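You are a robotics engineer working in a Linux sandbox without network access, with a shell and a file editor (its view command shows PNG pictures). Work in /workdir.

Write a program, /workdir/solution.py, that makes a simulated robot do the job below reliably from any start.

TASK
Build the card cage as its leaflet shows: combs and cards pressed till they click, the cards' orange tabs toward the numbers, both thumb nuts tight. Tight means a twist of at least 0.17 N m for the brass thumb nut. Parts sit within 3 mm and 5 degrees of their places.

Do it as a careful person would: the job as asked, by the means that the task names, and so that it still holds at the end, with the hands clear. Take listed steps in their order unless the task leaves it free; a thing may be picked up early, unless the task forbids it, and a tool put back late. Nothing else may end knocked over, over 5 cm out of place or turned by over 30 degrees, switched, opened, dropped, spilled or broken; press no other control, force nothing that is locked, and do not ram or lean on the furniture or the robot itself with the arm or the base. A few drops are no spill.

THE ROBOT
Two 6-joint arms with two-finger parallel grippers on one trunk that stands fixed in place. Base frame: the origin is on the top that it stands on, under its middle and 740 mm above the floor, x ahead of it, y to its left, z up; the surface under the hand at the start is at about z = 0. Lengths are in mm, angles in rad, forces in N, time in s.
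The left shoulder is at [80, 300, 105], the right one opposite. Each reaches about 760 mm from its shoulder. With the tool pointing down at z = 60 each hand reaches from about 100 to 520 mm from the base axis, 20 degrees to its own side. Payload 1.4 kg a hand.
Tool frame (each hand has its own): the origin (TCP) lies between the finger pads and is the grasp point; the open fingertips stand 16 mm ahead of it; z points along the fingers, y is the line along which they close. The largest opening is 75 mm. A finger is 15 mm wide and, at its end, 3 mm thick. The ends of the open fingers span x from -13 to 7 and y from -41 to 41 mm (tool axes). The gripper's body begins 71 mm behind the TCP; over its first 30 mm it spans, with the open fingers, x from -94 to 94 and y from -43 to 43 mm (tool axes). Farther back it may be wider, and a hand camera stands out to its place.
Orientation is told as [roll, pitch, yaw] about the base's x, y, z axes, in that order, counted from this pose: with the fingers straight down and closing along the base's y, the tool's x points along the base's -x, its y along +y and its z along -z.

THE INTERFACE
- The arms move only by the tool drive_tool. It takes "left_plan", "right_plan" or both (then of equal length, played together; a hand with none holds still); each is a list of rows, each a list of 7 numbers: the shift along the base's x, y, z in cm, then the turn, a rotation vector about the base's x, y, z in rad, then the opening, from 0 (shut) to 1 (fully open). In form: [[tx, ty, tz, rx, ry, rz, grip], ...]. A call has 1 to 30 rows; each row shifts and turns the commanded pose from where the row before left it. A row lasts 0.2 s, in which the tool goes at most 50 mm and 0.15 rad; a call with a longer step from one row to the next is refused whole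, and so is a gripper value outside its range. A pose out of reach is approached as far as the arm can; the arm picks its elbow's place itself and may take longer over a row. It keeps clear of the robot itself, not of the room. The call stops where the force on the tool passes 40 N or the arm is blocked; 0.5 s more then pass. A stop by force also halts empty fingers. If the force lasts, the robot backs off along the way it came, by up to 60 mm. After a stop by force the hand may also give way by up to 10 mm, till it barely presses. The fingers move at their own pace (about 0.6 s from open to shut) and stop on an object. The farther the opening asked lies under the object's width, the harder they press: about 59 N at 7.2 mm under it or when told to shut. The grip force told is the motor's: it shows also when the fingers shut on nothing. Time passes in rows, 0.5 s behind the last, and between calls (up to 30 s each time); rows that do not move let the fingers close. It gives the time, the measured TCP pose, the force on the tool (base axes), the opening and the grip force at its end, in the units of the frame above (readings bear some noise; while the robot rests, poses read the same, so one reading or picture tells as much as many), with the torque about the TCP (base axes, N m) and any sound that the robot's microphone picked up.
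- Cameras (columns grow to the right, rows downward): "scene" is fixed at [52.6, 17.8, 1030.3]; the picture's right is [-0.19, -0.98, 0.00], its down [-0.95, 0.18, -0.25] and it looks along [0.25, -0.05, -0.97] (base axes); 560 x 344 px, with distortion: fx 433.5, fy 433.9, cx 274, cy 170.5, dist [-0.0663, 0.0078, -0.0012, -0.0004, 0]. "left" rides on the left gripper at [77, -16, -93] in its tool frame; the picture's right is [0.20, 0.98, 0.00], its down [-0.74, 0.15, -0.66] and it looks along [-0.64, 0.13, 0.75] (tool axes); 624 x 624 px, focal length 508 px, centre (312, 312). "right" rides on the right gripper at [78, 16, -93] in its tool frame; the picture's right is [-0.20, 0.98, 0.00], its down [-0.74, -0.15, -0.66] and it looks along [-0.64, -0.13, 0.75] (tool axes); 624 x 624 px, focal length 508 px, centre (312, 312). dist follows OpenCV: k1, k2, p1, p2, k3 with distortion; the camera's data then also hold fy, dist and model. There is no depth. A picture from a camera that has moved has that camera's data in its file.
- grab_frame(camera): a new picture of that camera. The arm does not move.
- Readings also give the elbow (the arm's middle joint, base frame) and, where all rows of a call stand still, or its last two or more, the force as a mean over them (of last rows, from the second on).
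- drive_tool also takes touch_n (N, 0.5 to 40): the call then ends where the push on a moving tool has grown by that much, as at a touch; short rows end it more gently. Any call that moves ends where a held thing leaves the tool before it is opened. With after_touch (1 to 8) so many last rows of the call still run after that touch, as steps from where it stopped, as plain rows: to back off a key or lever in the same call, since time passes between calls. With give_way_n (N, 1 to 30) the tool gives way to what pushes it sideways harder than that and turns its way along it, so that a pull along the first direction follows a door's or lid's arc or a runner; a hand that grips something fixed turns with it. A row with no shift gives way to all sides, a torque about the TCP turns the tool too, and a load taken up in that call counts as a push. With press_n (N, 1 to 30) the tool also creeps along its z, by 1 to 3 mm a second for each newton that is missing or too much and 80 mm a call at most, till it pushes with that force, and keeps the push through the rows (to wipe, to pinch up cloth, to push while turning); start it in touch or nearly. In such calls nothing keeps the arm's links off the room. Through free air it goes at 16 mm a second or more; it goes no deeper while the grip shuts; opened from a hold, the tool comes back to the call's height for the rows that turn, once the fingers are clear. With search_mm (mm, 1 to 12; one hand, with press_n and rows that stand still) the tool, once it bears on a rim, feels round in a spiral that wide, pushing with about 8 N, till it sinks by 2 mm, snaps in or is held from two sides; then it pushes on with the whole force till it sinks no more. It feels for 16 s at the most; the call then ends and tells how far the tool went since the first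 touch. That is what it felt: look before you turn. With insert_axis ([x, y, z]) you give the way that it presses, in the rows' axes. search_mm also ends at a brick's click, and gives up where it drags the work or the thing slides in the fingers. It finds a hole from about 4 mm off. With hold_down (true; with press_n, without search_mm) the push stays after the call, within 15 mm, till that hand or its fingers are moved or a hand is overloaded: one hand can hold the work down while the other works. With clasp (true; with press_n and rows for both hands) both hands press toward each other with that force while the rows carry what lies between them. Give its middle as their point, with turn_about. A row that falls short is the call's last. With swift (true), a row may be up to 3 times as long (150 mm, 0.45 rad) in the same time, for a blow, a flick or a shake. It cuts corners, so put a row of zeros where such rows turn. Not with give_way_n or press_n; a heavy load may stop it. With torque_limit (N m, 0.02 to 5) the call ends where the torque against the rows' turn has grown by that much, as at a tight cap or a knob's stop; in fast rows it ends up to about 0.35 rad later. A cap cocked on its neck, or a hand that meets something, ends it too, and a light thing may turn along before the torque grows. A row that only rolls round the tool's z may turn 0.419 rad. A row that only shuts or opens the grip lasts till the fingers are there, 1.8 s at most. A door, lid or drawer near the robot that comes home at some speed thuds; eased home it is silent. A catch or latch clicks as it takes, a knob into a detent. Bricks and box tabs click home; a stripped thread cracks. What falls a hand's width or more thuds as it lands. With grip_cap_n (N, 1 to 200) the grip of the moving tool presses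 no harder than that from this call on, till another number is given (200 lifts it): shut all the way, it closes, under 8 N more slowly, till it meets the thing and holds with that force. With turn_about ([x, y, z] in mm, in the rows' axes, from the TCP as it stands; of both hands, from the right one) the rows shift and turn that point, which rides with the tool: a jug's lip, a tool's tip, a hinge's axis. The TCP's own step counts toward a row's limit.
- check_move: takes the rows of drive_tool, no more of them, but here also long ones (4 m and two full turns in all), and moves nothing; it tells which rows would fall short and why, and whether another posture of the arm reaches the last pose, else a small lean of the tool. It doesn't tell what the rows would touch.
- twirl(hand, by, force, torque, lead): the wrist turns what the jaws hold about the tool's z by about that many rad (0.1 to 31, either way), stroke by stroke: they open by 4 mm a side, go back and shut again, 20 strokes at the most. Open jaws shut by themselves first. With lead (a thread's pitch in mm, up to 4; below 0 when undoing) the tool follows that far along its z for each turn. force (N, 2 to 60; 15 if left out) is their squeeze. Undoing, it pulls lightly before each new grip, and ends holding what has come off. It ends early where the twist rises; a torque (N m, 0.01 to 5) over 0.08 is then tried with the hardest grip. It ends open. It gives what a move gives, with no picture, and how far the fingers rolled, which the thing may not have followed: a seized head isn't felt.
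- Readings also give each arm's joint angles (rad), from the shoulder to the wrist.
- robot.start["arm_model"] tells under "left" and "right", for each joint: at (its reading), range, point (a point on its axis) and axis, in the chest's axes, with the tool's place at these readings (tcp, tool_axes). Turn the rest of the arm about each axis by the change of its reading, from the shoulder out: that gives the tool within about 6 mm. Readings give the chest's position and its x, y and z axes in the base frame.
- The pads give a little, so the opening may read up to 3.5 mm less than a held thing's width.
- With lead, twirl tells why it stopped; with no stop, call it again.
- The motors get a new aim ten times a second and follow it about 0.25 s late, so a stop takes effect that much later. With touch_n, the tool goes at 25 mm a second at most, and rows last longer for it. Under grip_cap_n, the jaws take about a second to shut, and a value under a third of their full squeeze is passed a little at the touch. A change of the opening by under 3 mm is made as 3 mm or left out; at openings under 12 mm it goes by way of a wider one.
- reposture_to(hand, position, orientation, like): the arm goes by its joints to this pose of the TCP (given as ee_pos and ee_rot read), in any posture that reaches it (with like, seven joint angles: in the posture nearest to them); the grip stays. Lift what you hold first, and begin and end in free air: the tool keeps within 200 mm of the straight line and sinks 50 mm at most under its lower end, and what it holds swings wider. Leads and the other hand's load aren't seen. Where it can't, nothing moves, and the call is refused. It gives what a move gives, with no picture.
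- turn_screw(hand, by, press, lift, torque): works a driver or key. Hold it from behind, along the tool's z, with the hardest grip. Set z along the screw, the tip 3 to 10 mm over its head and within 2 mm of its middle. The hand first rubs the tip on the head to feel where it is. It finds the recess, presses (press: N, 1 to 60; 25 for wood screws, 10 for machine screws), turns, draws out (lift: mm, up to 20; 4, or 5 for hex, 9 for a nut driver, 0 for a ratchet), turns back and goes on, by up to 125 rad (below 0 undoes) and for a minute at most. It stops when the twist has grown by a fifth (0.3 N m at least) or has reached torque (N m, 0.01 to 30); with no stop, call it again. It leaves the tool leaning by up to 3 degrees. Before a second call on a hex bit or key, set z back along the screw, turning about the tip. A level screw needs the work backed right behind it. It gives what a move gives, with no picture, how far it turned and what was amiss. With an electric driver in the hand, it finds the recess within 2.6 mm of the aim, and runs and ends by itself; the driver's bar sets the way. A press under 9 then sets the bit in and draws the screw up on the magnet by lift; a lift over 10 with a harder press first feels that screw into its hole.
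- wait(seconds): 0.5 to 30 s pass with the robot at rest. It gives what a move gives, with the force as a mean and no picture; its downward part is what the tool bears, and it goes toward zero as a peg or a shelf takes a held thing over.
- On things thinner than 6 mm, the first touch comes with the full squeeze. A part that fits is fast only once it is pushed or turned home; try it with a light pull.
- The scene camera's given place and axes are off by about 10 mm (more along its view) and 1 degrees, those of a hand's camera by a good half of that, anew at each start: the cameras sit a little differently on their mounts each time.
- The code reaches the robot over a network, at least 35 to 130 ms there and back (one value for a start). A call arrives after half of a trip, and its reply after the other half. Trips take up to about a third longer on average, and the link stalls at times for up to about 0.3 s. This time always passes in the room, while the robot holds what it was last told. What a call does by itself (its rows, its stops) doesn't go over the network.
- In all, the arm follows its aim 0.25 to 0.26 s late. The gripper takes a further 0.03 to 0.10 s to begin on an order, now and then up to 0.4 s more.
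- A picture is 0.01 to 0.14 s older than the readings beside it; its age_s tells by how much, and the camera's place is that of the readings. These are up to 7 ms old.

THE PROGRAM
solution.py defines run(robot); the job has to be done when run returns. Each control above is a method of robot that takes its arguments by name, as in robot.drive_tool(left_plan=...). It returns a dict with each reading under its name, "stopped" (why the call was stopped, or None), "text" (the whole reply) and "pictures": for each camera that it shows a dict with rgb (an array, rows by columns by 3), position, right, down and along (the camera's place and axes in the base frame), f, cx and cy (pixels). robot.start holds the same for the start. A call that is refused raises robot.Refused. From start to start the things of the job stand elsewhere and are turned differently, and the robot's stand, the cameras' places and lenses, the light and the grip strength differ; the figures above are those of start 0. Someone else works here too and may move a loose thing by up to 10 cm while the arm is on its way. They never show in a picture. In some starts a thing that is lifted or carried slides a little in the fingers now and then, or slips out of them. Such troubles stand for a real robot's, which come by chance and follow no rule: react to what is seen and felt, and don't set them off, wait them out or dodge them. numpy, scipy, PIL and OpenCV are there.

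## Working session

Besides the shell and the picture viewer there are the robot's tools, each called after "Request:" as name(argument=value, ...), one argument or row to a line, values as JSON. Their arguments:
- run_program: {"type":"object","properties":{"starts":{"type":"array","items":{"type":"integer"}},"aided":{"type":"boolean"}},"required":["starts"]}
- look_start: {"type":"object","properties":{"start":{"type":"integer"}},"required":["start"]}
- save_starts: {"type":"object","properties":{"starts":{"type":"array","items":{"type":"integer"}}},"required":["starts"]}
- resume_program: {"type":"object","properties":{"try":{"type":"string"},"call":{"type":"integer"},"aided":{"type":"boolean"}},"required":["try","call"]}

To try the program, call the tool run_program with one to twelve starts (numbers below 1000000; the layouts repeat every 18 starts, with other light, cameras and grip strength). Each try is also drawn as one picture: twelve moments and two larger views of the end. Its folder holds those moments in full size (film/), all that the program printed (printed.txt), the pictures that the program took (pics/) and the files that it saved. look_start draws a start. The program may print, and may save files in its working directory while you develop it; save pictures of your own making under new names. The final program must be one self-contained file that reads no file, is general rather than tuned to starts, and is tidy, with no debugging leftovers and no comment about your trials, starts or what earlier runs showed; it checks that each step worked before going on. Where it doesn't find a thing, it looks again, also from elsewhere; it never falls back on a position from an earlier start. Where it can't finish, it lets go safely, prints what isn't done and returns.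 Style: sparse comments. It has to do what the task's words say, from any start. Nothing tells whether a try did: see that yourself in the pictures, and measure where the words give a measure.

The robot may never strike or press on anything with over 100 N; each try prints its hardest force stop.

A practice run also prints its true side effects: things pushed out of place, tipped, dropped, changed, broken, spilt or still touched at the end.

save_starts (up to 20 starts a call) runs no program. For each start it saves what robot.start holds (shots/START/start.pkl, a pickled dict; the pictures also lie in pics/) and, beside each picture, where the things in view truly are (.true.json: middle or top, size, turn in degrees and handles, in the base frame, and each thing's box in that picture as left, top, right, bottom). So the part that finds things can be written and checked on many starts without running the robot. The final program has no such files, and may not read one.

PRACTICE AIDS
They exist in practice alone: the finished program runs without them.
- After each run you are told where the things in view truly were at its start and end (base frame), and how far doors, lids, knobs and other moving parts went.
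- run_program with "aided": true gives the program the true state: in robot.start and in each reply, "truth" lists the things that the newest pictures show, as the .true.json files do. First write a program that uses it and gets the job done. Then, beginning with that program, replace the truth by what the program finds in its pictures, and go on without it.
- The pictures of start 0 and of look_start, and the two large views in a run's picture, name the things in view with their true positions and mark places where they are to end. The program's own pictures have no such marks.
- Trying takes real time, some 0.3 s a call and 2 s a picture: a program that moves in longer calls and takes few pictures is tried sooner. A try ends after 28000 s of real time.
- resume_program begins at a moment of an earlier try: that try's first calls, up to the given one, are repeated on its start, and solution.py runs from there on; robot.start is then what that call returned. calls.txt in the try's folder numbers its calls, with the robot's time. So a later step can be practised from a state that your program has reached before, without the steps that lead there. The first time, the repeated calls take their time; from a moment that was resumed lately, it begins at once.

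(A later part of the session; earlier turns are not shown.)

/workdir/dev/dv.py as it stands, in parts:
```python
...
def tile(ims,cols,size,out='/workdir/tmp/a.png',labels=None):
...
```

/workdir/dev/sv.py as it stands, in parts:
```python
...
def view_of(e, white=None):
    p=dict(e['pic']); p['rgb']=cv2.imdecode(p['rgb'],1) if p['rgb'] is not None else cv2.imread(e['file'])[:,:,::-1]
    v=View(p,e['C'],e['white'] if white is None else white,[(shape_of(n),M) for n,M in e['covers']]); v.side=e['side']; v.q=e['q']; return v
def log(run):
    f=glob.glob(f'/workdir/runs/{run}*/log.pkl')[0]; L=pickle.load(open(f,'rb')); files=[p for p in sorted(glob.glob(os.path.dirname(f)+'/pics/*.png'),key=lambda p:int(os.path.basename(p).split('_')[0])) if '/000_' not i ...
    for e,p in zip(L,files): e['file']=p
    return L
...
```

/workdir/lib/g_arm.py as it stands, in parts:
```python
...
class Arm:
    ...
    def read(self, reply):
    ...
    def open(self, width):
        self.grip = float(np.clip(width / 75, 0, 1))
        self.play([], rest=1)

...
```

```bash
cd /workdir && dev/lg 033_start8 "CHECKPOINT 0" "CHECKPOINT 1" | head -70; dev/lg 033_start8 "CHECKPOINT 5" "CHECKPOINT 6" | head -100;  dev/lg 033_start8 "CHECKPOINT 10" "CHECKPOINT 11" | head -24
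```

```text
CHECKPOINT 0 call 185 time 369.3
real time 398 cpu 91
> take [185] t=369 real=398 comb [ 296. -221.   17.] r 0.5 G[ 0 -1 34] z[ 0.  0. -1.] sp24
  pic 67 [189] right comb 119/130 [ 0.6 -1.3 -1.7 -1.8  0.2 -0.1] cage 
  pic 68 [192] right comb 125/137 [-0.2  0.1 -0.   0.2  0.1  0.1] cage 
      truth guide comb [295.0, -221.0, 18.0] -80.0 0
  pic 69 [198] right comb 58/59 [0.1 0.8 2.  1.7 0.1 0.2] cage 
< take widths [55.0, 11.4] [ 296.8 -221.3   56.3]
      truth guide comb [296.0, -221.0, 57.0] -80.0 0
> insert [198] t=386 real=412 right 
   [199] right drive_tool ['stopped in row 6 (right hand): the held thing left the tool; the commanded pose is now the measured one'] [-0.7 -0.7  0.1]
< insert TROUBLE stopped on the way: stopped in row 6 (right hand): the held thing left the tool; the commanded pose is now the measured one
< insert widths [55.0, 0.0] [ 376.1 -262.3   54. ]
      truth guide comb [459.0, -260.0, 30.0] -90.0 0
      truth guide comb [330.0, -260.0, 6.0] -95.0 90
> lose [199] t=389 real=414 comb [ 376. -262.   54.]
< lose TROUBLE the comb is not where it was
PRINT trying again: stopped on the way: stopped in row 6 (right hand): the held thing left the tool; the commanded pose is now the measured one
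> seek [201] t=392 real=416 comb [ 376. -262.   54.]
  pic 70 [204] right cage 355/393 [-2.6 -0.8 -2.1 -0.2  0.3 -0.1]  
  pic 71 [206] right cage 380/434 [-1.5 -0.6 -0.2 -0.3  0.2  0.2]  
  pic 72 [208] right cage 97/102 [-0.2  0.2 -0.1 -0.   0.   0. ]  
  pic 73 [210] right cage 159/184 [ 0.3  0.6  0.6 -0.  -0.1  0.1]  
  pic 74 [212] right cage 249/291 [-0.7 -2.1 -0.7 -0.2  0.   0. ]  
  pic 75 [214] right cage 75/77 [-0.5  1.1  0.   0.1  0.  -0. ]  
  pic 76 [216] right cage 50/50 [-0.2 -1.6 -1.4 -0.2  0.1 -0.1]  
    refine COMB [ 309. -260.   18.] tilt 0 share 0.39
    refine COMB [ 316. -202.   18.] tilt 0 share 0.31
    refine COMB [ 330. -260.    6.] tilt 90 share 0.54
    refine COMB [ 330. -261.    6.] tilt 90 share 0.56
    refine COMB [ 331. -259.    6.] tilt 90 share 0.56
    refine COMB [ 327. -288.    6.] tilt 90 share 0.36
    refine COMB [ 330. -253.    6.] tilt 90 share 0.41
    refine COMB [ 329. -269.    6.] tilt 90 share 0.39
    refine COMB [ 314. -277.   18.] tilt 0 share 0.40
    refine COMB [ 310. -246.   18.] tilt 0 share 0.37
    refine COMB [ 314. -281.   18.] tilt 0 share 0.40
    refine COMB [ 312. -232.   18.] tilt 0 share 0.36
> take [216] t=415 real=451 comb [ 330. -261.    6.] r 1.3 G[ 13 -39  18] z[-1.  -0.2  0. ] sp8
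  pic 77 [219] right comb 57/92 [ 3.3  3.   2.8  0.5 -0.  -1. ] cage 
  pic 78 [225] right comb 63/115 [-0.9 -1.2 -0.9  0.3  0.5  0.1] cage 
      truth guide comb [459.0, -260.0, 30.0] -90.0 0
      truth guide comb [330.0, -260.0, 6.0] -94.0 90
  pic 79 [231] right comb 57/78 [-1.  -1.9 -2.2 -1.  -0.1  1.3] cage 
< take widths [55.0, 34.3] [ 331.6 -260.9   43.4]
      truth guide comb [459.0, -260.0, 30.0] -90.0 0
      truth guide comb [330.0, -260.0, 45.0] -94.0 90
> hand_over [231] t=447 real=471 comb [ 332. -261.   43.]  l 0.0 G[-13 -11  18] z[ 1.  -0.2  0. ] sp20
  pic 80 [233] right comb 42/59 [ 0.   0.5  0.1 -0.   0.2 -0.3]  
  pic 81 [236] left comb 70/78 [-2.6  1.7 -2.9 -0.4 -0.1  0.4] cage 
  pic 82 [239] left comb 82/104 [-0.2 -0.9 -1.4  0.  -0.2  0.4] cage 
      truth guide comb [176.0, 36.0, 282.0] -10.0 150
  pic 83 [246] left comb 68/79 [ 1.4 -1.8 -0.2  0.2 -0.8  0.9] cage 
< hand_over widths [34.1, 55.2] [180.5  35.  284.1]
      truth guide comb [176.0, 36.0, 282.0] -10.0 150
> hand_over [246] t=474 real=499 comb [180.  35. 284.]  r 1.1 G[ 0 16 35] z[-0.  -0.1 -1. ] sp20
  pic 84 [248] left comb 76/83 [-0.1  0.4  0.3 -0.2 -0.2  0. ] cage 
  pic 85 [251] right comb 87/109 [ 0.8  8.9 -6.9 -3.4 -1.8 -2.1]  
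  pic 86 [257] right comb None  
      truth guide comb [253.0, -33.0, 212.0] -153.0 63
  pic 87 [265] right comb 35/42 [-0.5 -1.6 -0.2  0.2 -0.6  0. ]  
< hand_over widths [55.0, 11.4] [255.6 -33.5 211.1]
      truth guide comb [254.0, -34.0, 210.0] -153.0 61
> insert [265] t=504 real=529 right 
  pic 88 [268] left comb 153/160 [-0.3 -0.  -0.1 -0.6  0.4 -0.3] cage err [-0.5 -0.  24.2 -0.4 -0.1 -0.4]
  pic 89 [269] right comb 57/58 [-0.4  0.4  0.3  0.1  0.5  0.1] cage err [-1.   0.4 24.6 -0.3  0.4 -0.3]
  pic 90 [272] left comb 159/162 [ 0.2  0.1 -0.3  0.  -0.   0.1] cage err [-0.1 -0.3 14.7 -0.   0.  -0. ]
  pic 91 [273] right comb 57/58 [ 0.   0.1 -0.1  0.   0.   0. ] cage err [ 0.1 -0.3 14.6 -0.   0.1 -0. ]
> enter [273] t=516 real=546  
   [274] right drive_tool ["touch 8 [2.8 1.  3.5]
CHECKPOINT 5 call 463 time 747.3
real time 782 cpu 130
> take [463] t=747 real=782 blue card [288. -61.  37.] r 0.3 G[-5  0 62] z[ 0.2  0.  -1. ] sp24
  pic 150 [468] right blue card 133/136 [ 0.9 -0.1  1.4  0.2  0.  -0.1] cage 
  pic 151 [472] right blue card 133/134 [-0.8  0.6  0.4  0.  -0.1  0.1] cage 
      truth video card [288.0, -61.0, 37.0] -90.0 1
  pic 152 [479] right blue card 132/138 [ 0.7 -0.1  0.6 -0.1  0.3  0.2] cage 
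< take widths [55.0, 1.3] [290.8 -60.6  76.2]
      truth video card [289.0, -61.0, 75.0] -90.0 1
> insert [479] t=769 real=796 right 
  pic 153 [482] left blue card 159/163 [ 0.1  1.6  1.1  0.6  0.  -0.3] cage err [ 0.4  1.8 40.8  0.5  0.1 -0.4]
  pic 154 [483] right blue card 98/135 [-0.2 -1.1 -0.5 -0.6 -0.1  0.4] cage err [ 0.3  0.9 40.3 -0.   0.   0. ]
  pic 155 [487] left blue card 86/87 [ 0.1  0.8  0.2 -0.  -0.   0. ] cage err [ 0.5  0.7 27.8 -0.1 -0.1 -0.1]
  pic 156 [488] right blue card 81/133 [-0.1 -0.2 -0.1 -0.1  0.   0. ] cage err [ 0.4  0.3 27.5 -0.1 -0.  -0. ]
  pic 157 [493] left blue card 68/70 [ 0.2  0.6  0.1 -0.   0.   0. ] cage err [-0.1 -0.1 10.1  0.1  0.1  0. ]
  pic 158 [494] right blue card 92/116 [-0.1 -0.1 -0.1  0.   0.   0. ] cage err [-0.1 -0.2 10.   0.2  0.1  0.1]
> enter [494] t=787 real=816  
   [495] right drive_tool ["touch 5 [-1.8  0.2 -0.9]
  pic 159 [496] left blue card 62/66 [ 0.6  0.1  0.4 -0.   0.   0. ] cage err [-2.4 -0.   5.5  0.2  0.3 -0. ]
  pic 160 [497] right blue card 73/96 [-0.5 -0.  -0.2  0.1  0.2  0. ] cage err [-2.8 -0.2  5.3  0.3  0.4  0. ]
< enter widths [55.0, 0.7] [ 416.2 -289.4   54.3]
      truth video card [415.0, -289.0, 55.0] -90.0 0
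> press [497] t=789 real=819 right
    push 10 F [ 0.6 -0.4 16.4] T [ 0.    0.26 -0.02] [-3.8 -0.5  3.4  0.3  0.7  0. ]
    push 16 F [ 0.1  1.2 14.7] T [0.01 0.22 0.02] [-4.1 -1.1  3.4  0.3  0.9 -0. ]
    push 22 F [ 2.9 -0.5 21.4] T [-0.06  0.3   0.  ] [-7.1  1.4  1.5  0.3  1.5  0.3]
    push 26 F [ 2.9 -0.4 26. ] T [0.01 0.41 0.04] [-7.3  0.6 -1.4  0.2  1.8  0.2]
    push 30 F [ 2.2 -1.2 27.1] T [0.02 0.37 0.01] [-7.8 -0.  -2.8  0.2  1.9  0.1]
    push 34 F [ 0.2 -0.2 29.6] T [ 0.01 -0.2   0.01] [-2.1 -1.2 -7.7  0.1  1.2 -0.1]
    push 37 F [ 2.1  0.6 35.3] T [ 0.02 -0.1   0.06] [-2.3 -1.2 -8.3  0.1  1.1 -0.1]
   [505] right drive_tool ['stopped in row 4 (right hand): the force on the tool passed its limit at 41 N (the readings are from after the stop); the commanded 
    push 40 F [-0.8 -0.1 16.3] T [ 0.01 -0.04  0.01] [ 4.2 -0.2 -1.6  0.2 -0.4  0. ]
    push 3 F [-1.2  0.2  0.6] T [ 0.01 -0.05 -0.04] [ 5.  -0.   0.4  0.3 -0.7  0.1]
  pic 161 [510] left blue card 48/78 [-3.7  0.1  1.2 -0.1  3.1  2.6] cage err [1.3 0.1 1.6 0.2 2.4 2.7]
  pic 162 [511] right blue card 76/94 [-0.7 -0.1  1.   0.   1.8 -1.8] cage err [0.4 0.2 2.3 0.3 4.1 0.9]
< insert widths [55.0, 13.6] [ 421.3 -288.9   51.2]
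      truth video card [419.0, -289.0, 52.0] -90.0 7
> press_anew [511] t=809 real=837 blue card [ 421. -289.   51.] 
  pic 163 [516] right blue card 81/99 [-2.3 -0.2  0.8  0.   1.7 -0.6] cage err [-1.9  0.   3.   0.3  5.7  0.3]
  pic 164 [521] right blue card 99/113 [-1.3  0.   0.1  0.   0.9 -0.3] cage err [-3.1  0.1  3.1  0.4  6.7 -0. ]
      truth video card [419.0, -289.0, 52.0] -90.0 7
> press [525] t=829 real=850 right
    push 10 F [ 3.1  0.3 13.6] T [0.01 0.29 0.05] [-2.  -0.2  1.6  0.2  6.6 -0.2]
    push 16 F [ 0.4  0.5 14.8] T [-0.03  0.42  0.  ] [-1.9 -0.2  1.3  0.4  6.8 -0.3]
    push 22 F [ 3.5  0.5 25.6] T [-0.02  0.62  0.  ] [-4.1  0.5 -1.1  0.3  6.9 -0.3]
    push 26 F [-1.  -0.2 24.7] T [ 0.   -0.11  0.01] [-3.4  0.9 -0.7  0.4  7.1 -0.2]
    push 30 F [-1.3 -0.5 25.9] T [-0.02 -0.3   0.01] [-4.4  0.2 -3.   0.3  7.6 -0.2]
    push 34 F [-1.  -0.9 31.9] T [ 0.01 -0.17  0.03] [-5.  -0.2 -5.3  0.3  7.9 -0.2]
    push 37 F [ 2.9  2.1 37.5] T [0.05 0.09 0.02] [-5.5 -1.3 -5.6  0.2  8.  -0.2]
    push 40 F [-3.8 -0.8 36.3] T [-0.04 -0.35 -0.03] [-4.9  1.3 -5.9  0.3  7.7  0.1]
   [534] right drive_tool ['stopped in row 2 (right hand): the force on the tool passed its limit at 44 N (the readings are from after the stop); the commanded 
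    push 46 F [-1.9 -0.6 14.9] T [-0.01 -0.59  0.03] [-1.9  0.6  1.1  0.3  6.5 -0.1]
    push 3 F [-0.7 -0.8  3.7] T [ 0.   -0.12 -0.02] [-1.  -0.   2.6  0.2  6.4  0.1]
  pic 165 [539] right blue card 83/103 [-1.4  0.4  0.4  0.9  0.3  0.2] cage err [-2.4  0.4  3.   1.1  6.7  0.3]
PRINT trying again: the blue card is not home
> take [541] t=854 real=872 blue card [ 420. -289.   52.] r 0.4 G[-7  0 62] z[ 0.3  0.  -0.9] sp14
  pic 166 [545] right blue card 85/98 [-0.5 -0.   0.   0.   0.3 -0.1] cage err [-2.9  0.4  3.   1.2  6.9  0.2]
  pic 167 [547] right blue card 84/99 [ 0.1 -0.1 -0.4 -0.   0.1 -0. ] cage err [-2.8  0.3  2.7  1.2  7.   0.2]
      truth video card [420.0, -289.0, 52.0] -90.0 7
  pic 168 [553] right blue card 111/141 [ 0.4 -0.1  1.1 -0.1 -0.2  0.3] cage err [-0.3  0.3 40.7  1.2  7.1  0.4]
< take widths [55.0, 0.7] [ 422.3 -289.4   89.5]
      truth video card [422.0, -289.0, 90.0] -90.0 7
> insert [553] t=865 real=883 right 
  pic 169 [556] left blue card 134/137 [-0.2  0.4  0.7  0.4  0.  -0.3] cage err [-2.9  1.6 37.2  0.5  0.4  0.1]
  pic 170 [557] right blue card 99/138 [-0.2 -0.8 -0.4 -0.3 -0.1  0.2] cage err [-3.   0.8 36.6  0.3  0.3  0.3]
  pic 171 [560] left blue card 85/87 [-0.3  0.1  1.1 -0.  -0.1 -0. ] cage err [-0.4 -0.2 27.6  0.  -0.2  0.2]
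  pic 172 [561] right blue card 86/136 [-0.  -0.2 -0.1 -0.1  0.   0. ] cage err [-0.4 -0.2 27.6  0.  -0.2  0.2]
  pic 173 [564] left blue card 65/68 [-0.2  0.1  0.1 -0.   0.  -0. ] cage err [-0.3  0.3  9.2 -0.2  0.2 -0.1]
  pic 174 [565] right blue card 84/114 [-0.1 -0.  -0.   0.   0.1  0. ] cage err [-0.4 -0.1  8.8 -0.1  0.3 -0.1]
> enter [565] t=879 real=901  
   [566] right drive_tool ["touch 5 [ 0.1  0.3 -0.2]
  pic 175 [567] left blue card 59/63 [-0.   0.3  0.1 -0.   0.   0. ] cage err [-0.3 -0.2  3.6 -0.1 -0.2 -0.3]
  pic 176 [568] right blue card 60/86 [-0.1  0.  -0.   0.   0.1  0. ] cage err [-0.3  0.   3.8 -0.1 -0.2 -0.2]
< enter widths [55.0, 0.7] [ 418.3 -289.    52.9]
      truth video card [418.0, -289.0, 54.0] -90.0 0
> press [568] t=880 real=904 right
    push 10 F [-0.2  0.7 11.9] T [0.02 0.01 0.03] [-0.9  0.1  0.9  0.  -0.1 -0.3]
    push 16 F [-2.1 -1.4 14. ] T [-0.02 -0.03  0.01] [-1.6  1.9  0.1  0.1  0.2  0.1]
   [571] right drive_tool ['heard: snap'] [ 1.8  0.2 22.2]
    push 22 F [ 1.8  0.2 22.2] T [-0.02  0.4  -0.03] [-6.   0.2 -6.1 -0.1  1.  -0.2]
    push 3 F [ 2.8  0.8 -7.5] T [ 0.02 -0.12 -0.04] [-1.  -0.6 -1.3 -0.   0.1 -0.3]
    push 3 F [1.  0.  4.1] T [-0.01 -0.12  0.  ] [-0.7 -0.3 -2.2  0.   0.1 -0.3]
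  pic 177 [577] left blue card 66/75 [ 0.7  0.6  1.4 -0.1 -0.   0. ] cage err [ 0.   0.3 -0.9 -0.   0.1 -0.2]
  pic 178 [578] right blue card 65/87 [ 0.1 -0.2 -0.4  0.1 -0.2  0.2] cage err [ 0.1  0.1 -1.2  0.1 -0.1 -0. ]
< insert widths [55.0, 13.6] [ 418.7 -289.    47.8]
      truth video card [418.0, -289.0, 49.0] -90.0 0
CHECKPOINT 6 call 578 time 893.7
CHECKPOINT 10 call 749 time 1114.8
real time 1143 cpu 154
> take [749] t=1115 real=1144 bar [ 216. -248.   10.] r 0.5 G[ 0 11 19] z[ 0.   0.2 -1. ] sp24
  pic 237 [754] right bar 135/138 [ 0.6  6.5 -2.2  0.8 -1.1  0.6]  
  pic 238 [758] right bar 135/141 [ 2.   4.3 -2.1  0.4  0.3 -0.1]  
      truth locking bar [216.0, -250.0, 13.0] -90.0 0
  pic 239 [767] right bar 73/73 [ 3.1  0.1 -1.4  0.4 -1.9  0.1]  
< take widths [55.0, 19.6] [ 219.8 -240.3   44.7]
      truth locking bar [216.0, -251.0, 51.0] -90.0 0
> insert [767] t=1142 real=1161 right 
  pic 240 [770] left bar 148/151 [ -0.5 -12.6   5.5  -1.5   3.8  -0.9] cage err [  2.1 -12.8  38.8  -1.7   3.3  -1.3]
  pic 241 [771] right bar 63/70 [-2.   1.7  1.8  0.5  1.   0.6]  err [  0.  -11.3  40.4  -1.2   4.3  -0.6]
< insert TROUBLE the bar has slid in the fingers
< insert widths [55.0, 19.6] [ 419.2 -271.5  124.3]
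      truth locking bar [418.0, -271.0, 125.0] -91.0 4
PRINT trying again: the bar has slid in the fingers
> hand_over [771] t=1152 real=1174 bar [ 419. -271.  124.]  l 0.0 G[  0 -39 -10] z[-0.  -0.2  1. ] sp20
  pic 242 [774] right bar 61/63 [ 0.2  0.2 -0.2 -0.1 -0.1 -0.1]  
  pic 243 [778] left bar 91/91 [-0.8 -0.7  1.6 -0.2 -0.  -0. ]  
  pic 244 [782] left bar 105/105 [-0.8 -0.3  0.5 -0.2 -0.   0. ]  
      truth locking bar [172.0, -29.0, 283.0] 177.0 77
  pic 245 [791] left bar 54/56 [ 0.5 -2.   0.9 -0.6 -0.1 -0.1]  
< hand_over widths [18.9, 40.5] [173.6 -31.4 284.5]
      truth locking bar [172.0, -30.0, 280.0] 177.0 78
```

```bash
cd /workdir && cat dev/pv.py | head -40; python3 dev/pv.py 033_start3 3 520 170 171 172 173 174 169; dev/lg 033_start3 "CHECKPOINT 0" "CHECKPOINT 1" | head -40
```

```text
"pv.py RUN cols size idx[:zoom].. : logged pictures with the outline of the part in work (green found / magenta not)"
exec(open('/workdir/dev/sv.py').read())
def scene(e):
    cage=CAGE
    for x in (PIN_X,-PIN_X)[:e.get('combs',0)]: cage=cage.joined(COMB,T(p=[x,0,0]))
    return [(cage if n=='CAGE' else shape_of(n),M,w) for n,M,w in e['things']]
def shot(e,zoom=0,all_=False):
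    v=view_of(e); S=scene(e); sc=3 if zoom else 2
    im=cv2.resize(np.clip(v.rgb[:,:,::-1]*135,0,255).astype(np.uint8),None,fx=sc,fy=sc,interpolation=cv2.INTER_CUBIC); c=None
    for k,(s,M,w) in enumerate(S):
        if w or all_ and len(s.P):
            f=Fit(s,M,spread(.01,1e-4),[v],[(a,b) for j,(a,b,_) in enumerate(S) if j!=k],(3,))
            if w: c=v.project(at(M,s.middle)); print(f.found,f.count,end='; ')
            if id(v) in f.trace:
                V,N,r,ww,P=f.trace[id(v)]
                for u,x in zip(V,ww): cv2.circle(im,tuple(np.rint((u+.5)*sc-.5).astype(int)),2,(0,255,0) if x>.5 else (255,0,255),-1)
    if zoom and c is not None: im=cv2.getRectSubPix(im,(zoom*sc,zoom*sc),tuple(np.clip(c,zoom/2,624-zoom/2)*sc))
    return np.ascontiguousarray(im[::-1,::-1])
if sys.argv[0].endswith('pv.py'):
    L=log(sys.argv[1]); A=[a.rstrip('a').split(':')+[0] for a in sys.argv[4:]]
    tile([shot(L[int(a[0])],int(a[1]),s.endswith('a')) for a,s in zip(A,sys.argv[4:])],int(sys.argv[2]),int(sys.argv[3]),labels=sys.argv[4:])
46 63; CHECKPOINT 0 call 185 time 411.3
real time 405 cpu 105
> take [185] t=411 real=406 comb [393. 158.   5.] l 1.4 G[-12  93  18] z[ 1.  -0.1  0. ] sp24
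  pic 76 [189] left comb 80/91 [-1.8  1.  -2.1 -0.5  0.4  0. ]  
  pic 77 [194] left comb 80/83 [-0.4 -1.1 -0.2  0.3  0.  -0.1]  
      truth guide comb [395.0, 163.0, 6.0] 93.0 90
   [200] left drive_tool ['stopped in row 4 (left hand): the held thing left the tool; the commanded pose is now the measured one'] [ 0.9 -0.1 -1.7]
> lose [200] t=433 real=422 comb [392. 158.  40.]
< lose TROUBLE the comb is not where it was
< take TROUBLE the comb is not where it was
PRINT trying again: the comb is not where it was
> seek [200] t=433 real=422 comb [392. 158.  40.]
  pic 78 [202] left cage None  
  pic 79 [204] left cage None  
  pic 80 [206] left cage 115/126 [-0.9  1.7  0.   0.1 -0.  -0.1]  
  pic 81 [208] left cage 115/127 [ 0.1  0.6 -0.7 -0.   0.   0.1]  
  pic 82 [210] left cage None  
    refine COMB [392. 161.   5.] tilt 90 share 0.84
    refine COMB [389. 220.   6.] tilt 90 share 0.43
    refine COMB [392. 162.   5.] tilt 90 share 0.84
    refine COMB [392. 160.   5.] tilt 90 share 0.84
    refine COMB [391. 189.   5.] tilt 91 share 0.61
    refine COMB [392. 159.   5.] tilt 90 share 0.83
    refine COMB [393. 157.   5.] tilt 90 share 0.53
    refine COMB [391. 193.   6.] tilt 90 share 0.47
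    refine COMB [389. 234.   6.] tilt 90 share 0.41
    refine COMB [393. 179.   5.] tilt 90 share 0.48
    refine COMB [388. 248.   6.] tilt 90 share 0.37
    refine COMB [391. 217.   5.] tilt 90 share 0.55
> take [210] t=454 real=448 comb [392. 161.   5.] l 1.3 G[-13  88  18] z[1.  0.2 0. ] sp24
  pic 83 [213] left comb 62/65 [-0.6  0.8 -1.8 -0.5  0.2  0.3]  
  pic 84 [217] left comb 71/73 [-0.5 -0.5 -0.6  0.2  0.1 -0.1]  
      truth guide comb [396.0, 165.0, 6.0] 93.0 90
  pic 85 [223] left comb 55/56 [ 0.8 -0.3  0.3  0.4  0.2  0.5]  
< take widths [34.4, 24.2] [391.6 162.3  40.1]
      truth guide comb [395.0, 166.0, 43.0] 93.0 90
> hand_over [223] t=478 real=465 comb [392. 162.  40.]  r 0.6 G[ 0 -3 35] z[ 0.   0.2 -1. ] sp20
  pic 86 [225] left comb 47/57 [ 0.2  0.  -0.  -0.   0.1 -0. ]  
  pic 87 [228] right comb 93/124 [-1.9 -0.  -0.2  0.3 -0.3  0.2] cage 
  pic 88 [232] right comb 71/91 [-0.2  0.3 -0.  -0.1  0.  -0.2] cage 
```

View /workdir/tmp/a.png

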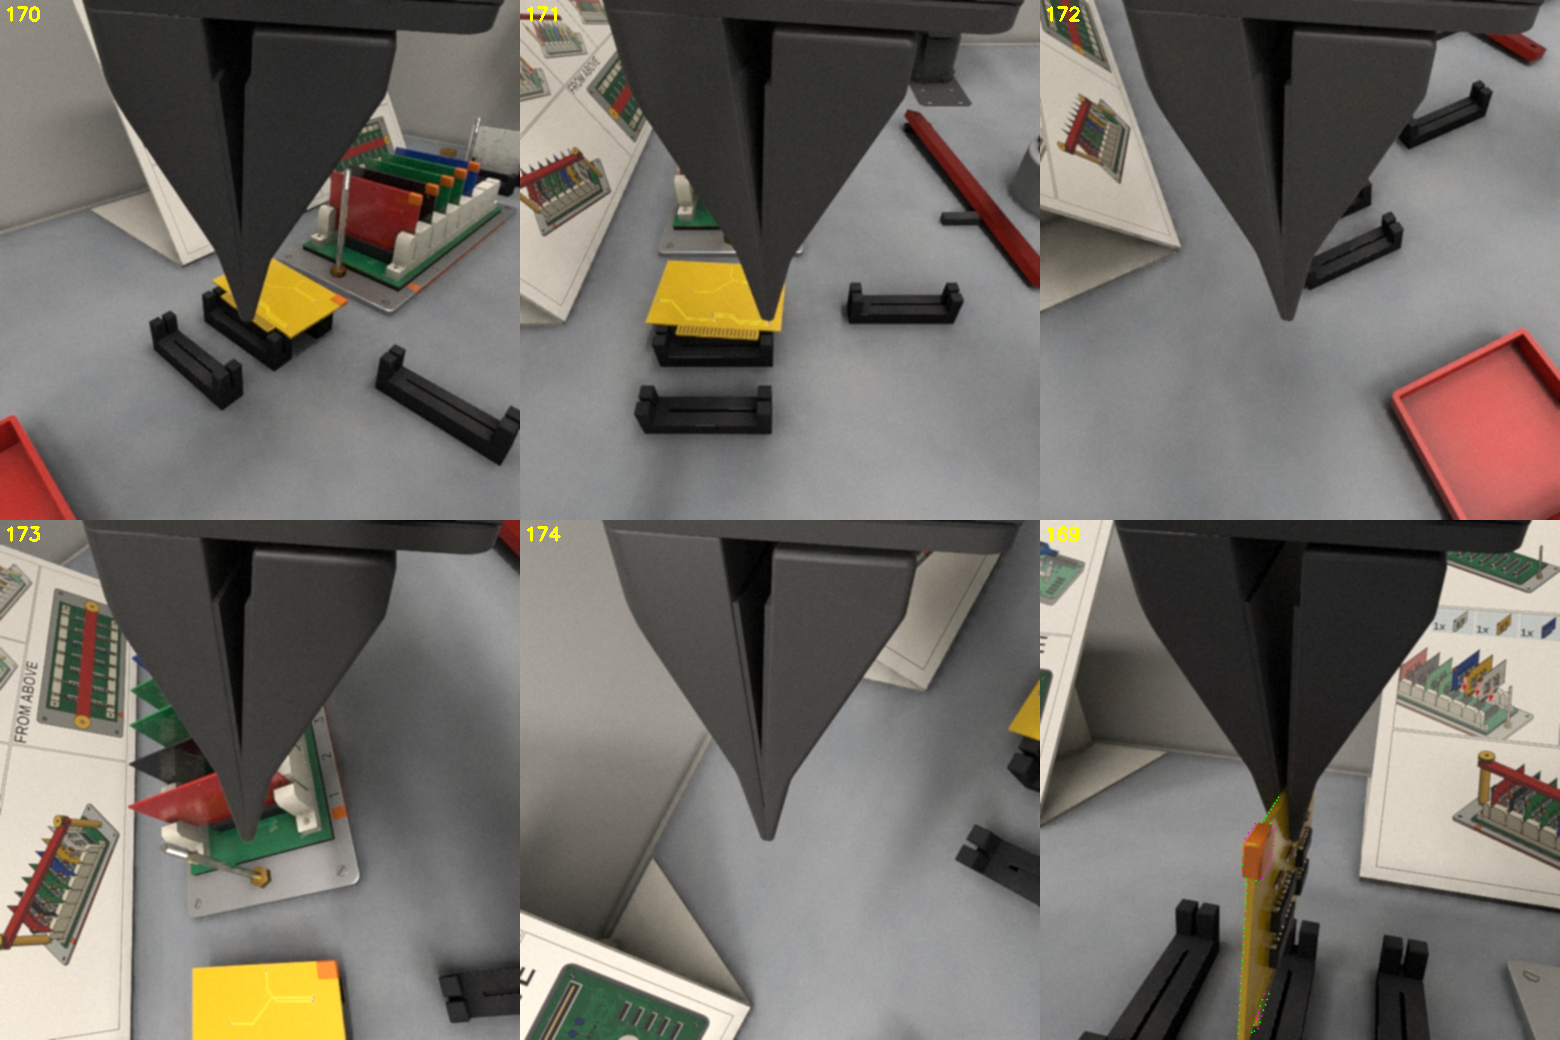

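```bash
cd /workdir && python3 dev/pv.py 033_start8 2 780 237 238 239 240; grep -h -B3 "^< insert widths" runs/033_start[238]/dev.txt | grep "card .* err" | sed 's/.*\] \([a-z]* [a-z]* card\).*err/\1/' | head -50
```

```text
135 138; 135 141; 73 73; 146 150; left red card [ 0.2  0.4 -1.4  0.   0.4  0.1]
right red card [ 0.2  0.2 -1.5 -0.1  0.4  0.1]
right black card [ 0.2  0.2  0.1  0.1  0.5 -0.2]
left black card [ 0.2  0.2  0.1  0.1  0.5 -0.2]
right green card [-0.6 -1.6 -0.2 -1.   0.   0.2]
left green card [ 0.  -0.5 -0.9 -1.1 -0.1 -0.3]
left green card [-0.1  0.7 -1.4  0.   0.7  0.3]
right green card [-0.   0.4 -1.8  0.1  0.6  0.4]
left blue card [-0.4 -0.3 -0.7  0.   0.2 -0. ]
right blue card [-0.3  0.3 -1.1  0.9 -0.   0.3]
left yellow card [ 0.5  0.4 -1.2 -0.2  0.5 -0. ]
right yellow card [ 0.4  0.1 -1.8  0.3  0.6 -0.1]
left white card [ 0.2 -0.  -1.4 -0.   0.2 -0.1]
right white card [ 0.2  0.1 -1.6  0.2 -0.   0.2]
left red card [-0.6  0.7 -1.1  0.6  0.4  0.2]
right red card [-0.6  0.3 -1.2  0.1  0.4  0.1]
right black card [ 0.  -0.6 -0.7 -0.1  0.3 -0.1]
left black card [ 0.  -0.6 -0.7 -0.1  0.3 -0.1]
right green card [ 0.2 -0.7 -0.9 -0.2  0.3  0.1]
left green card [ 0.2 -0.2 -1.2 -0.1  0.1 -0.2]
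left green card [ 0.2 -0.3 -1.8 -0.1  0.5  0. ]
right green card [ 0.1 -0.  -1.8 -0.   0.6 -0.1]
right blue card [-0.6 -1.1 -0.4 -0.3  0.3  0.3]
left blue card [-0.3 -0.3 -1.  -0.3  0.2  0.2]
left red card [-0.2  0.7 -0.8  0.   0.4 -0.1]
right red card [-0.3  0.2 -1.2 -0.   0.3 -0.1]
left black card [ 0.3  0.6 -0.9  0.1  0.3  0.2]
right black card [ 0.3  0.6 -0.9  0.1  0.3  0.2]
left green card [-0.2  0.3  0.1  0.   0.2 -0.1]
right green card [-0.3  0.2 -0.3  0.4  0.1 -0. ]
left green card [ 0.   0.4 -1.2  0.   0.6 -0.2]
right green card [ 0.1  0.1 -1.6  0.2  0.6 -0.1]
left blue card [1.3 0.1 1.6 0.2 2.4 2.7]
right blue card [0.4 0.2 2.3 0.3 4.1 0.9]
left blue card [ 0.   0.3 -0.9 -0.   0.1 -0.2]
right blue card [ 0.1  0.1 -1.2  0.1 -0.1 -0. ]
left yellow card [-0.3  0.  -0.9  0.   0.4 -0.3]
right yellow card [-0.2  0.1 -1.   0.1  0.2  0.1]
left white card [ 0.5  0.  -0.  -0.   0.5 -0.5]
right white card [ 0.5  0.1 -0.3  0.2  0.3 -0.2]
```

View /workdir/tmp/a.png

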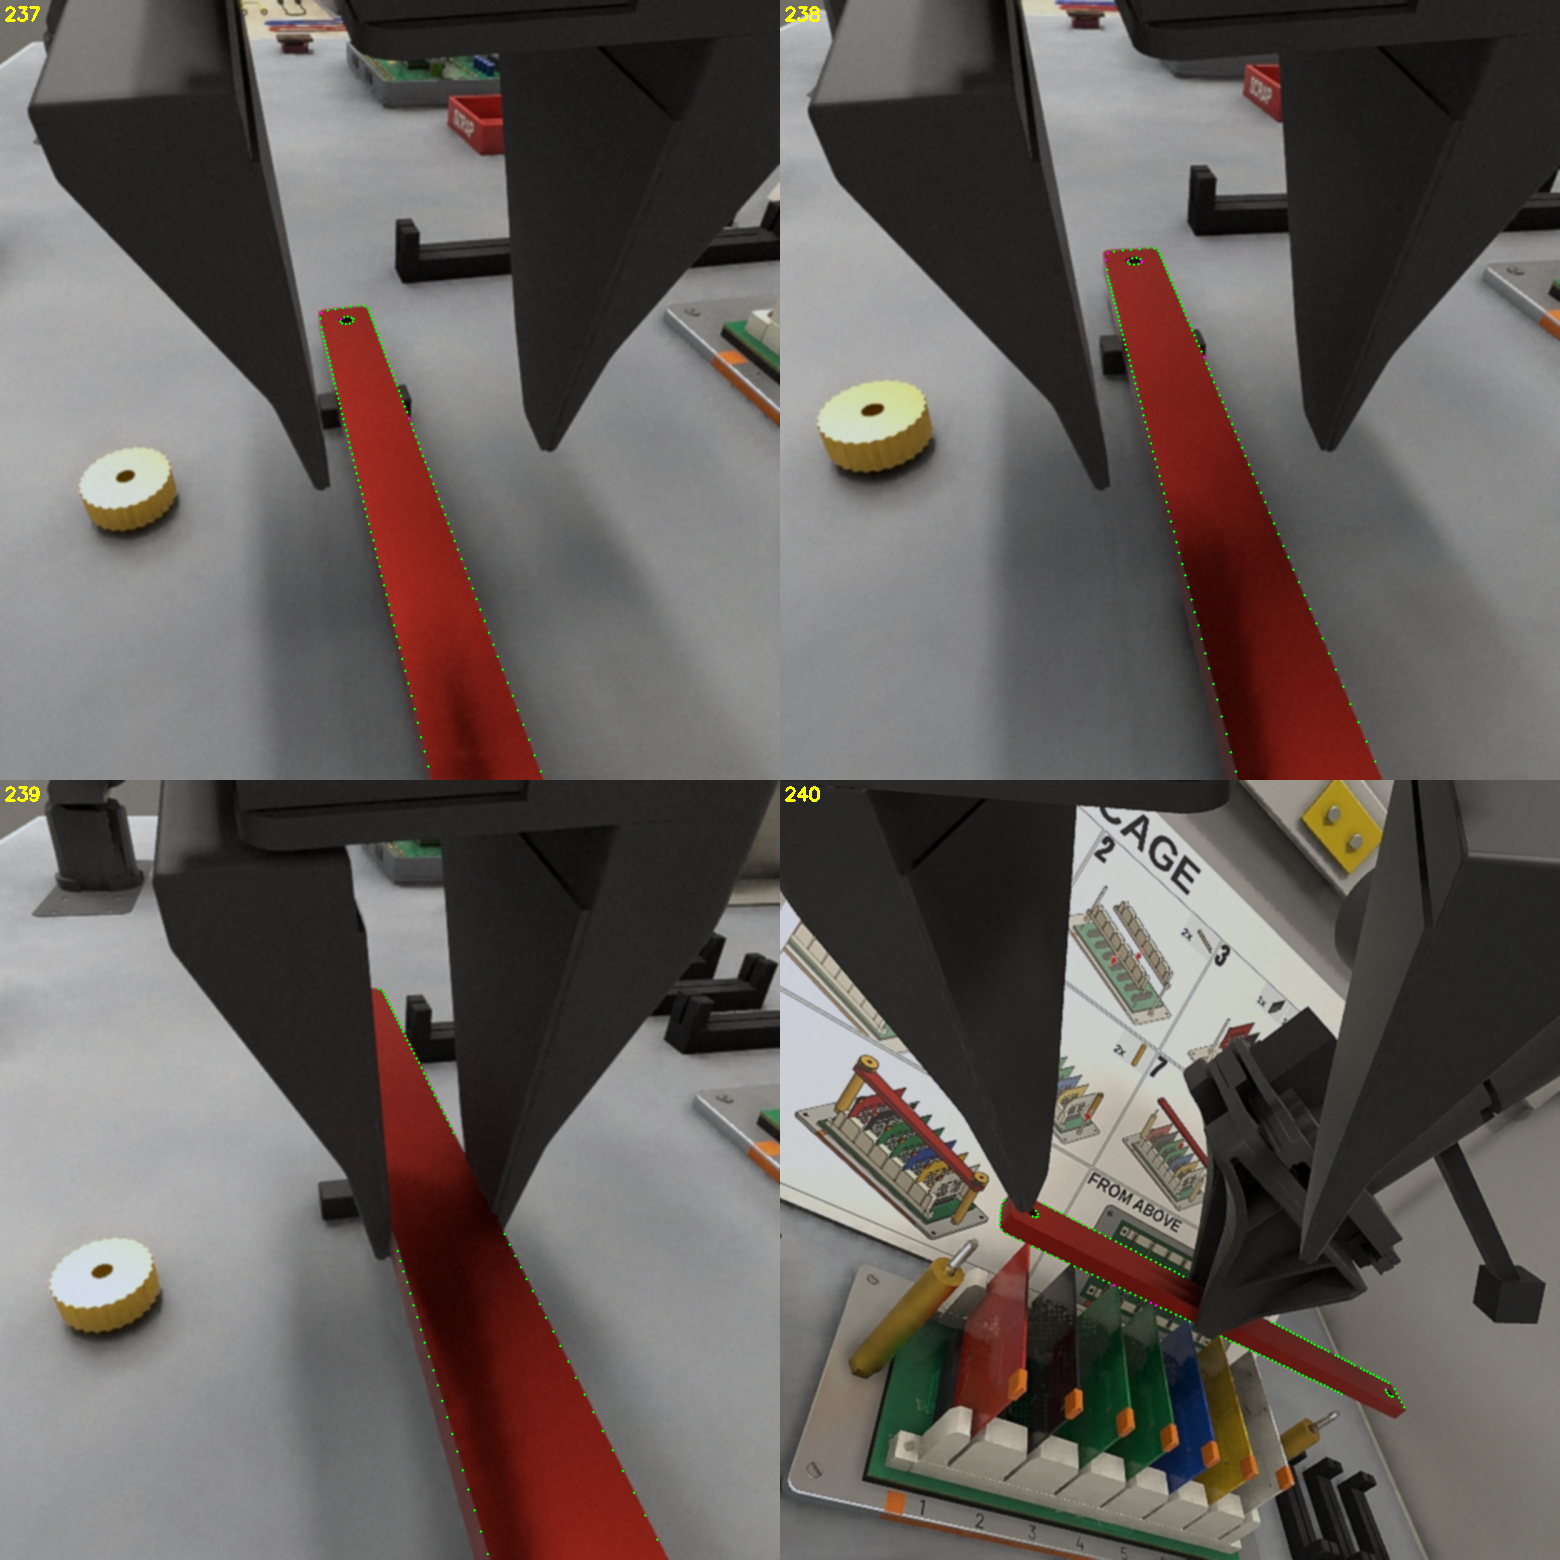

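```bash
cd /workdir && cat dev/sv.py | head -40; cat > tmp/z.py <<'E'
import sys; sys.argv=['x']
exec(open('/workdir/dev/pv.py').read())
L=log('033_start8')
ims=[]
for i,(cx,cy,w) in ((238,(330,390,110)),(238,(290,60,120)),(239,(250,120,140)),(240,(430,340,110)),(243,(312,312,400)),(244,(312,312,400))):
    v=view_of(L[i]); im=np.clip(v.rgb[:,:,::-1]*160,0,255).astype(np.uint8)
    ims.append(cv2.resize(cv2.getRectSubPix(im,(w,w),(cx,cy)),(600,600),interpolation=cv2.INTER_CUBIC)[::-1,::-1].copy())
tile(ims,3,520)
E
python3 tmp/z.py
```

```text
"survey data loader"
exec(open('/workdir/dev/dv.py').read())
import json
COL = {'power': 'red', 'processor': 'black', 'memory': 'green', 'video': 'blue', 'sound': 'yellow', 'port': 'white'}
def shape_of(name): return CARD.get(name) or globals().get(name)
def view_of(e, white=None):
    p=dict(e['pic']); p['rgb']=cv2.imdecode(p['rgb'],1) if p['rgb'] is not None else cv2.imread(e['file'])[:,:,::-1]
    v=View(p,e['C'],e['white'] if white is None else white,[(shape_of(n),M) for n,M in e['covers']]); v.side=e['side']; v.q=e['q']; return v
def log(run):
    f=glob.glob(f'/workdir/runs/{run}*/log.pkl')[0]; L=pickle.load(open(f,'rb')); files=[p for p in sorted(glob.glob(os.path.dirname(f)+'/pics/*.png'),key=lambda p:int(os.path.basename(p).split('_')[0])) if '/000_' not in p]
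    for e,p in zip(L,files): e['file']=p
    return L
SURVEYS=[os.path.basename(os.path.dirname(f)) for f in sorted(glob.glob('/workdir/runs/02[34]*/cal.pkl'))]
def true_things(L):
    d={}
    for e in L:
        for t in e['truth'] or []: d[(t['name'],*np.round(np.array(t['centre'])/4))]=t
    cage=[M for n,M,_ in L[-1]['things'] if n=='CAGE'][0]; out=[Thing('cage',CAGE,cage),Thing('trunk',TRUNK,T())]
    for t in d.values():
        pass
    REL = {'processor card': (0, 189), 'sound card': (0, 234), 'video card': (-130, 199), 'port card': (0, -236), 'power card': (0, -281)}
    K=[np.array(t['centre'][:2])-REL[t['name']] for t in d.values() if t['name'] in REL][0]; D=cage@inv(T(p=[*K,BOARD]))
    for t in d.values():
        w=t['name'].split(); R=Rz(np.radians(t['yaw']+90)); M=T(R,[*t['centre'][:2],t['foot_top_z'][0]])
        if w[-1]=='card': out+=[Thing(COL[w[0]],CARD[COL[w[0]]],M,'card'),Thing('holder',HOLDER,M)]
        if w[-1]=='pillar': out+=[Thing('pillar',PILLAR,M,'pillar'),Thing('peg',PEG,M)]
        if w[-1]=='comb':
            if t['tilt']>45: R=R@Ry(PI/2); M=T(R,t['centre']-R@COMB.middle)
            out.append(Thing('comb',COMB,M,'comb'))
        if w[-1]=='bar': out.append(Thing('bar',BAR,T(R,t['centre']-R@BAR.middle),'bar'))
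        if w[0]=='brass': out.append(Thing('nut',NUT,M,'nut'))
        if w[0]=='leaflet' and abs(t['centre'][1]-cage[1,3])<200: out.append(Thing('leaflet',LEAFLET,M))
        if out[-1].kind or w[-1] in('card','pillar','leaflet'): out[-1].t=t
    for t in out[2:]: t.M=D@t.M
    return out
def survey(run):
    L=log(run); white={s:table_white([view_of(e,np.ones(3)) for e in L if e['side']==s][:3]) for s in SIGN}
    views=[view_of(e,white[e['side']]) for e in L[6:]]
    things=true_things(L)
    if os.path.exists('/workdir/tmp/poses.pkl'):
```

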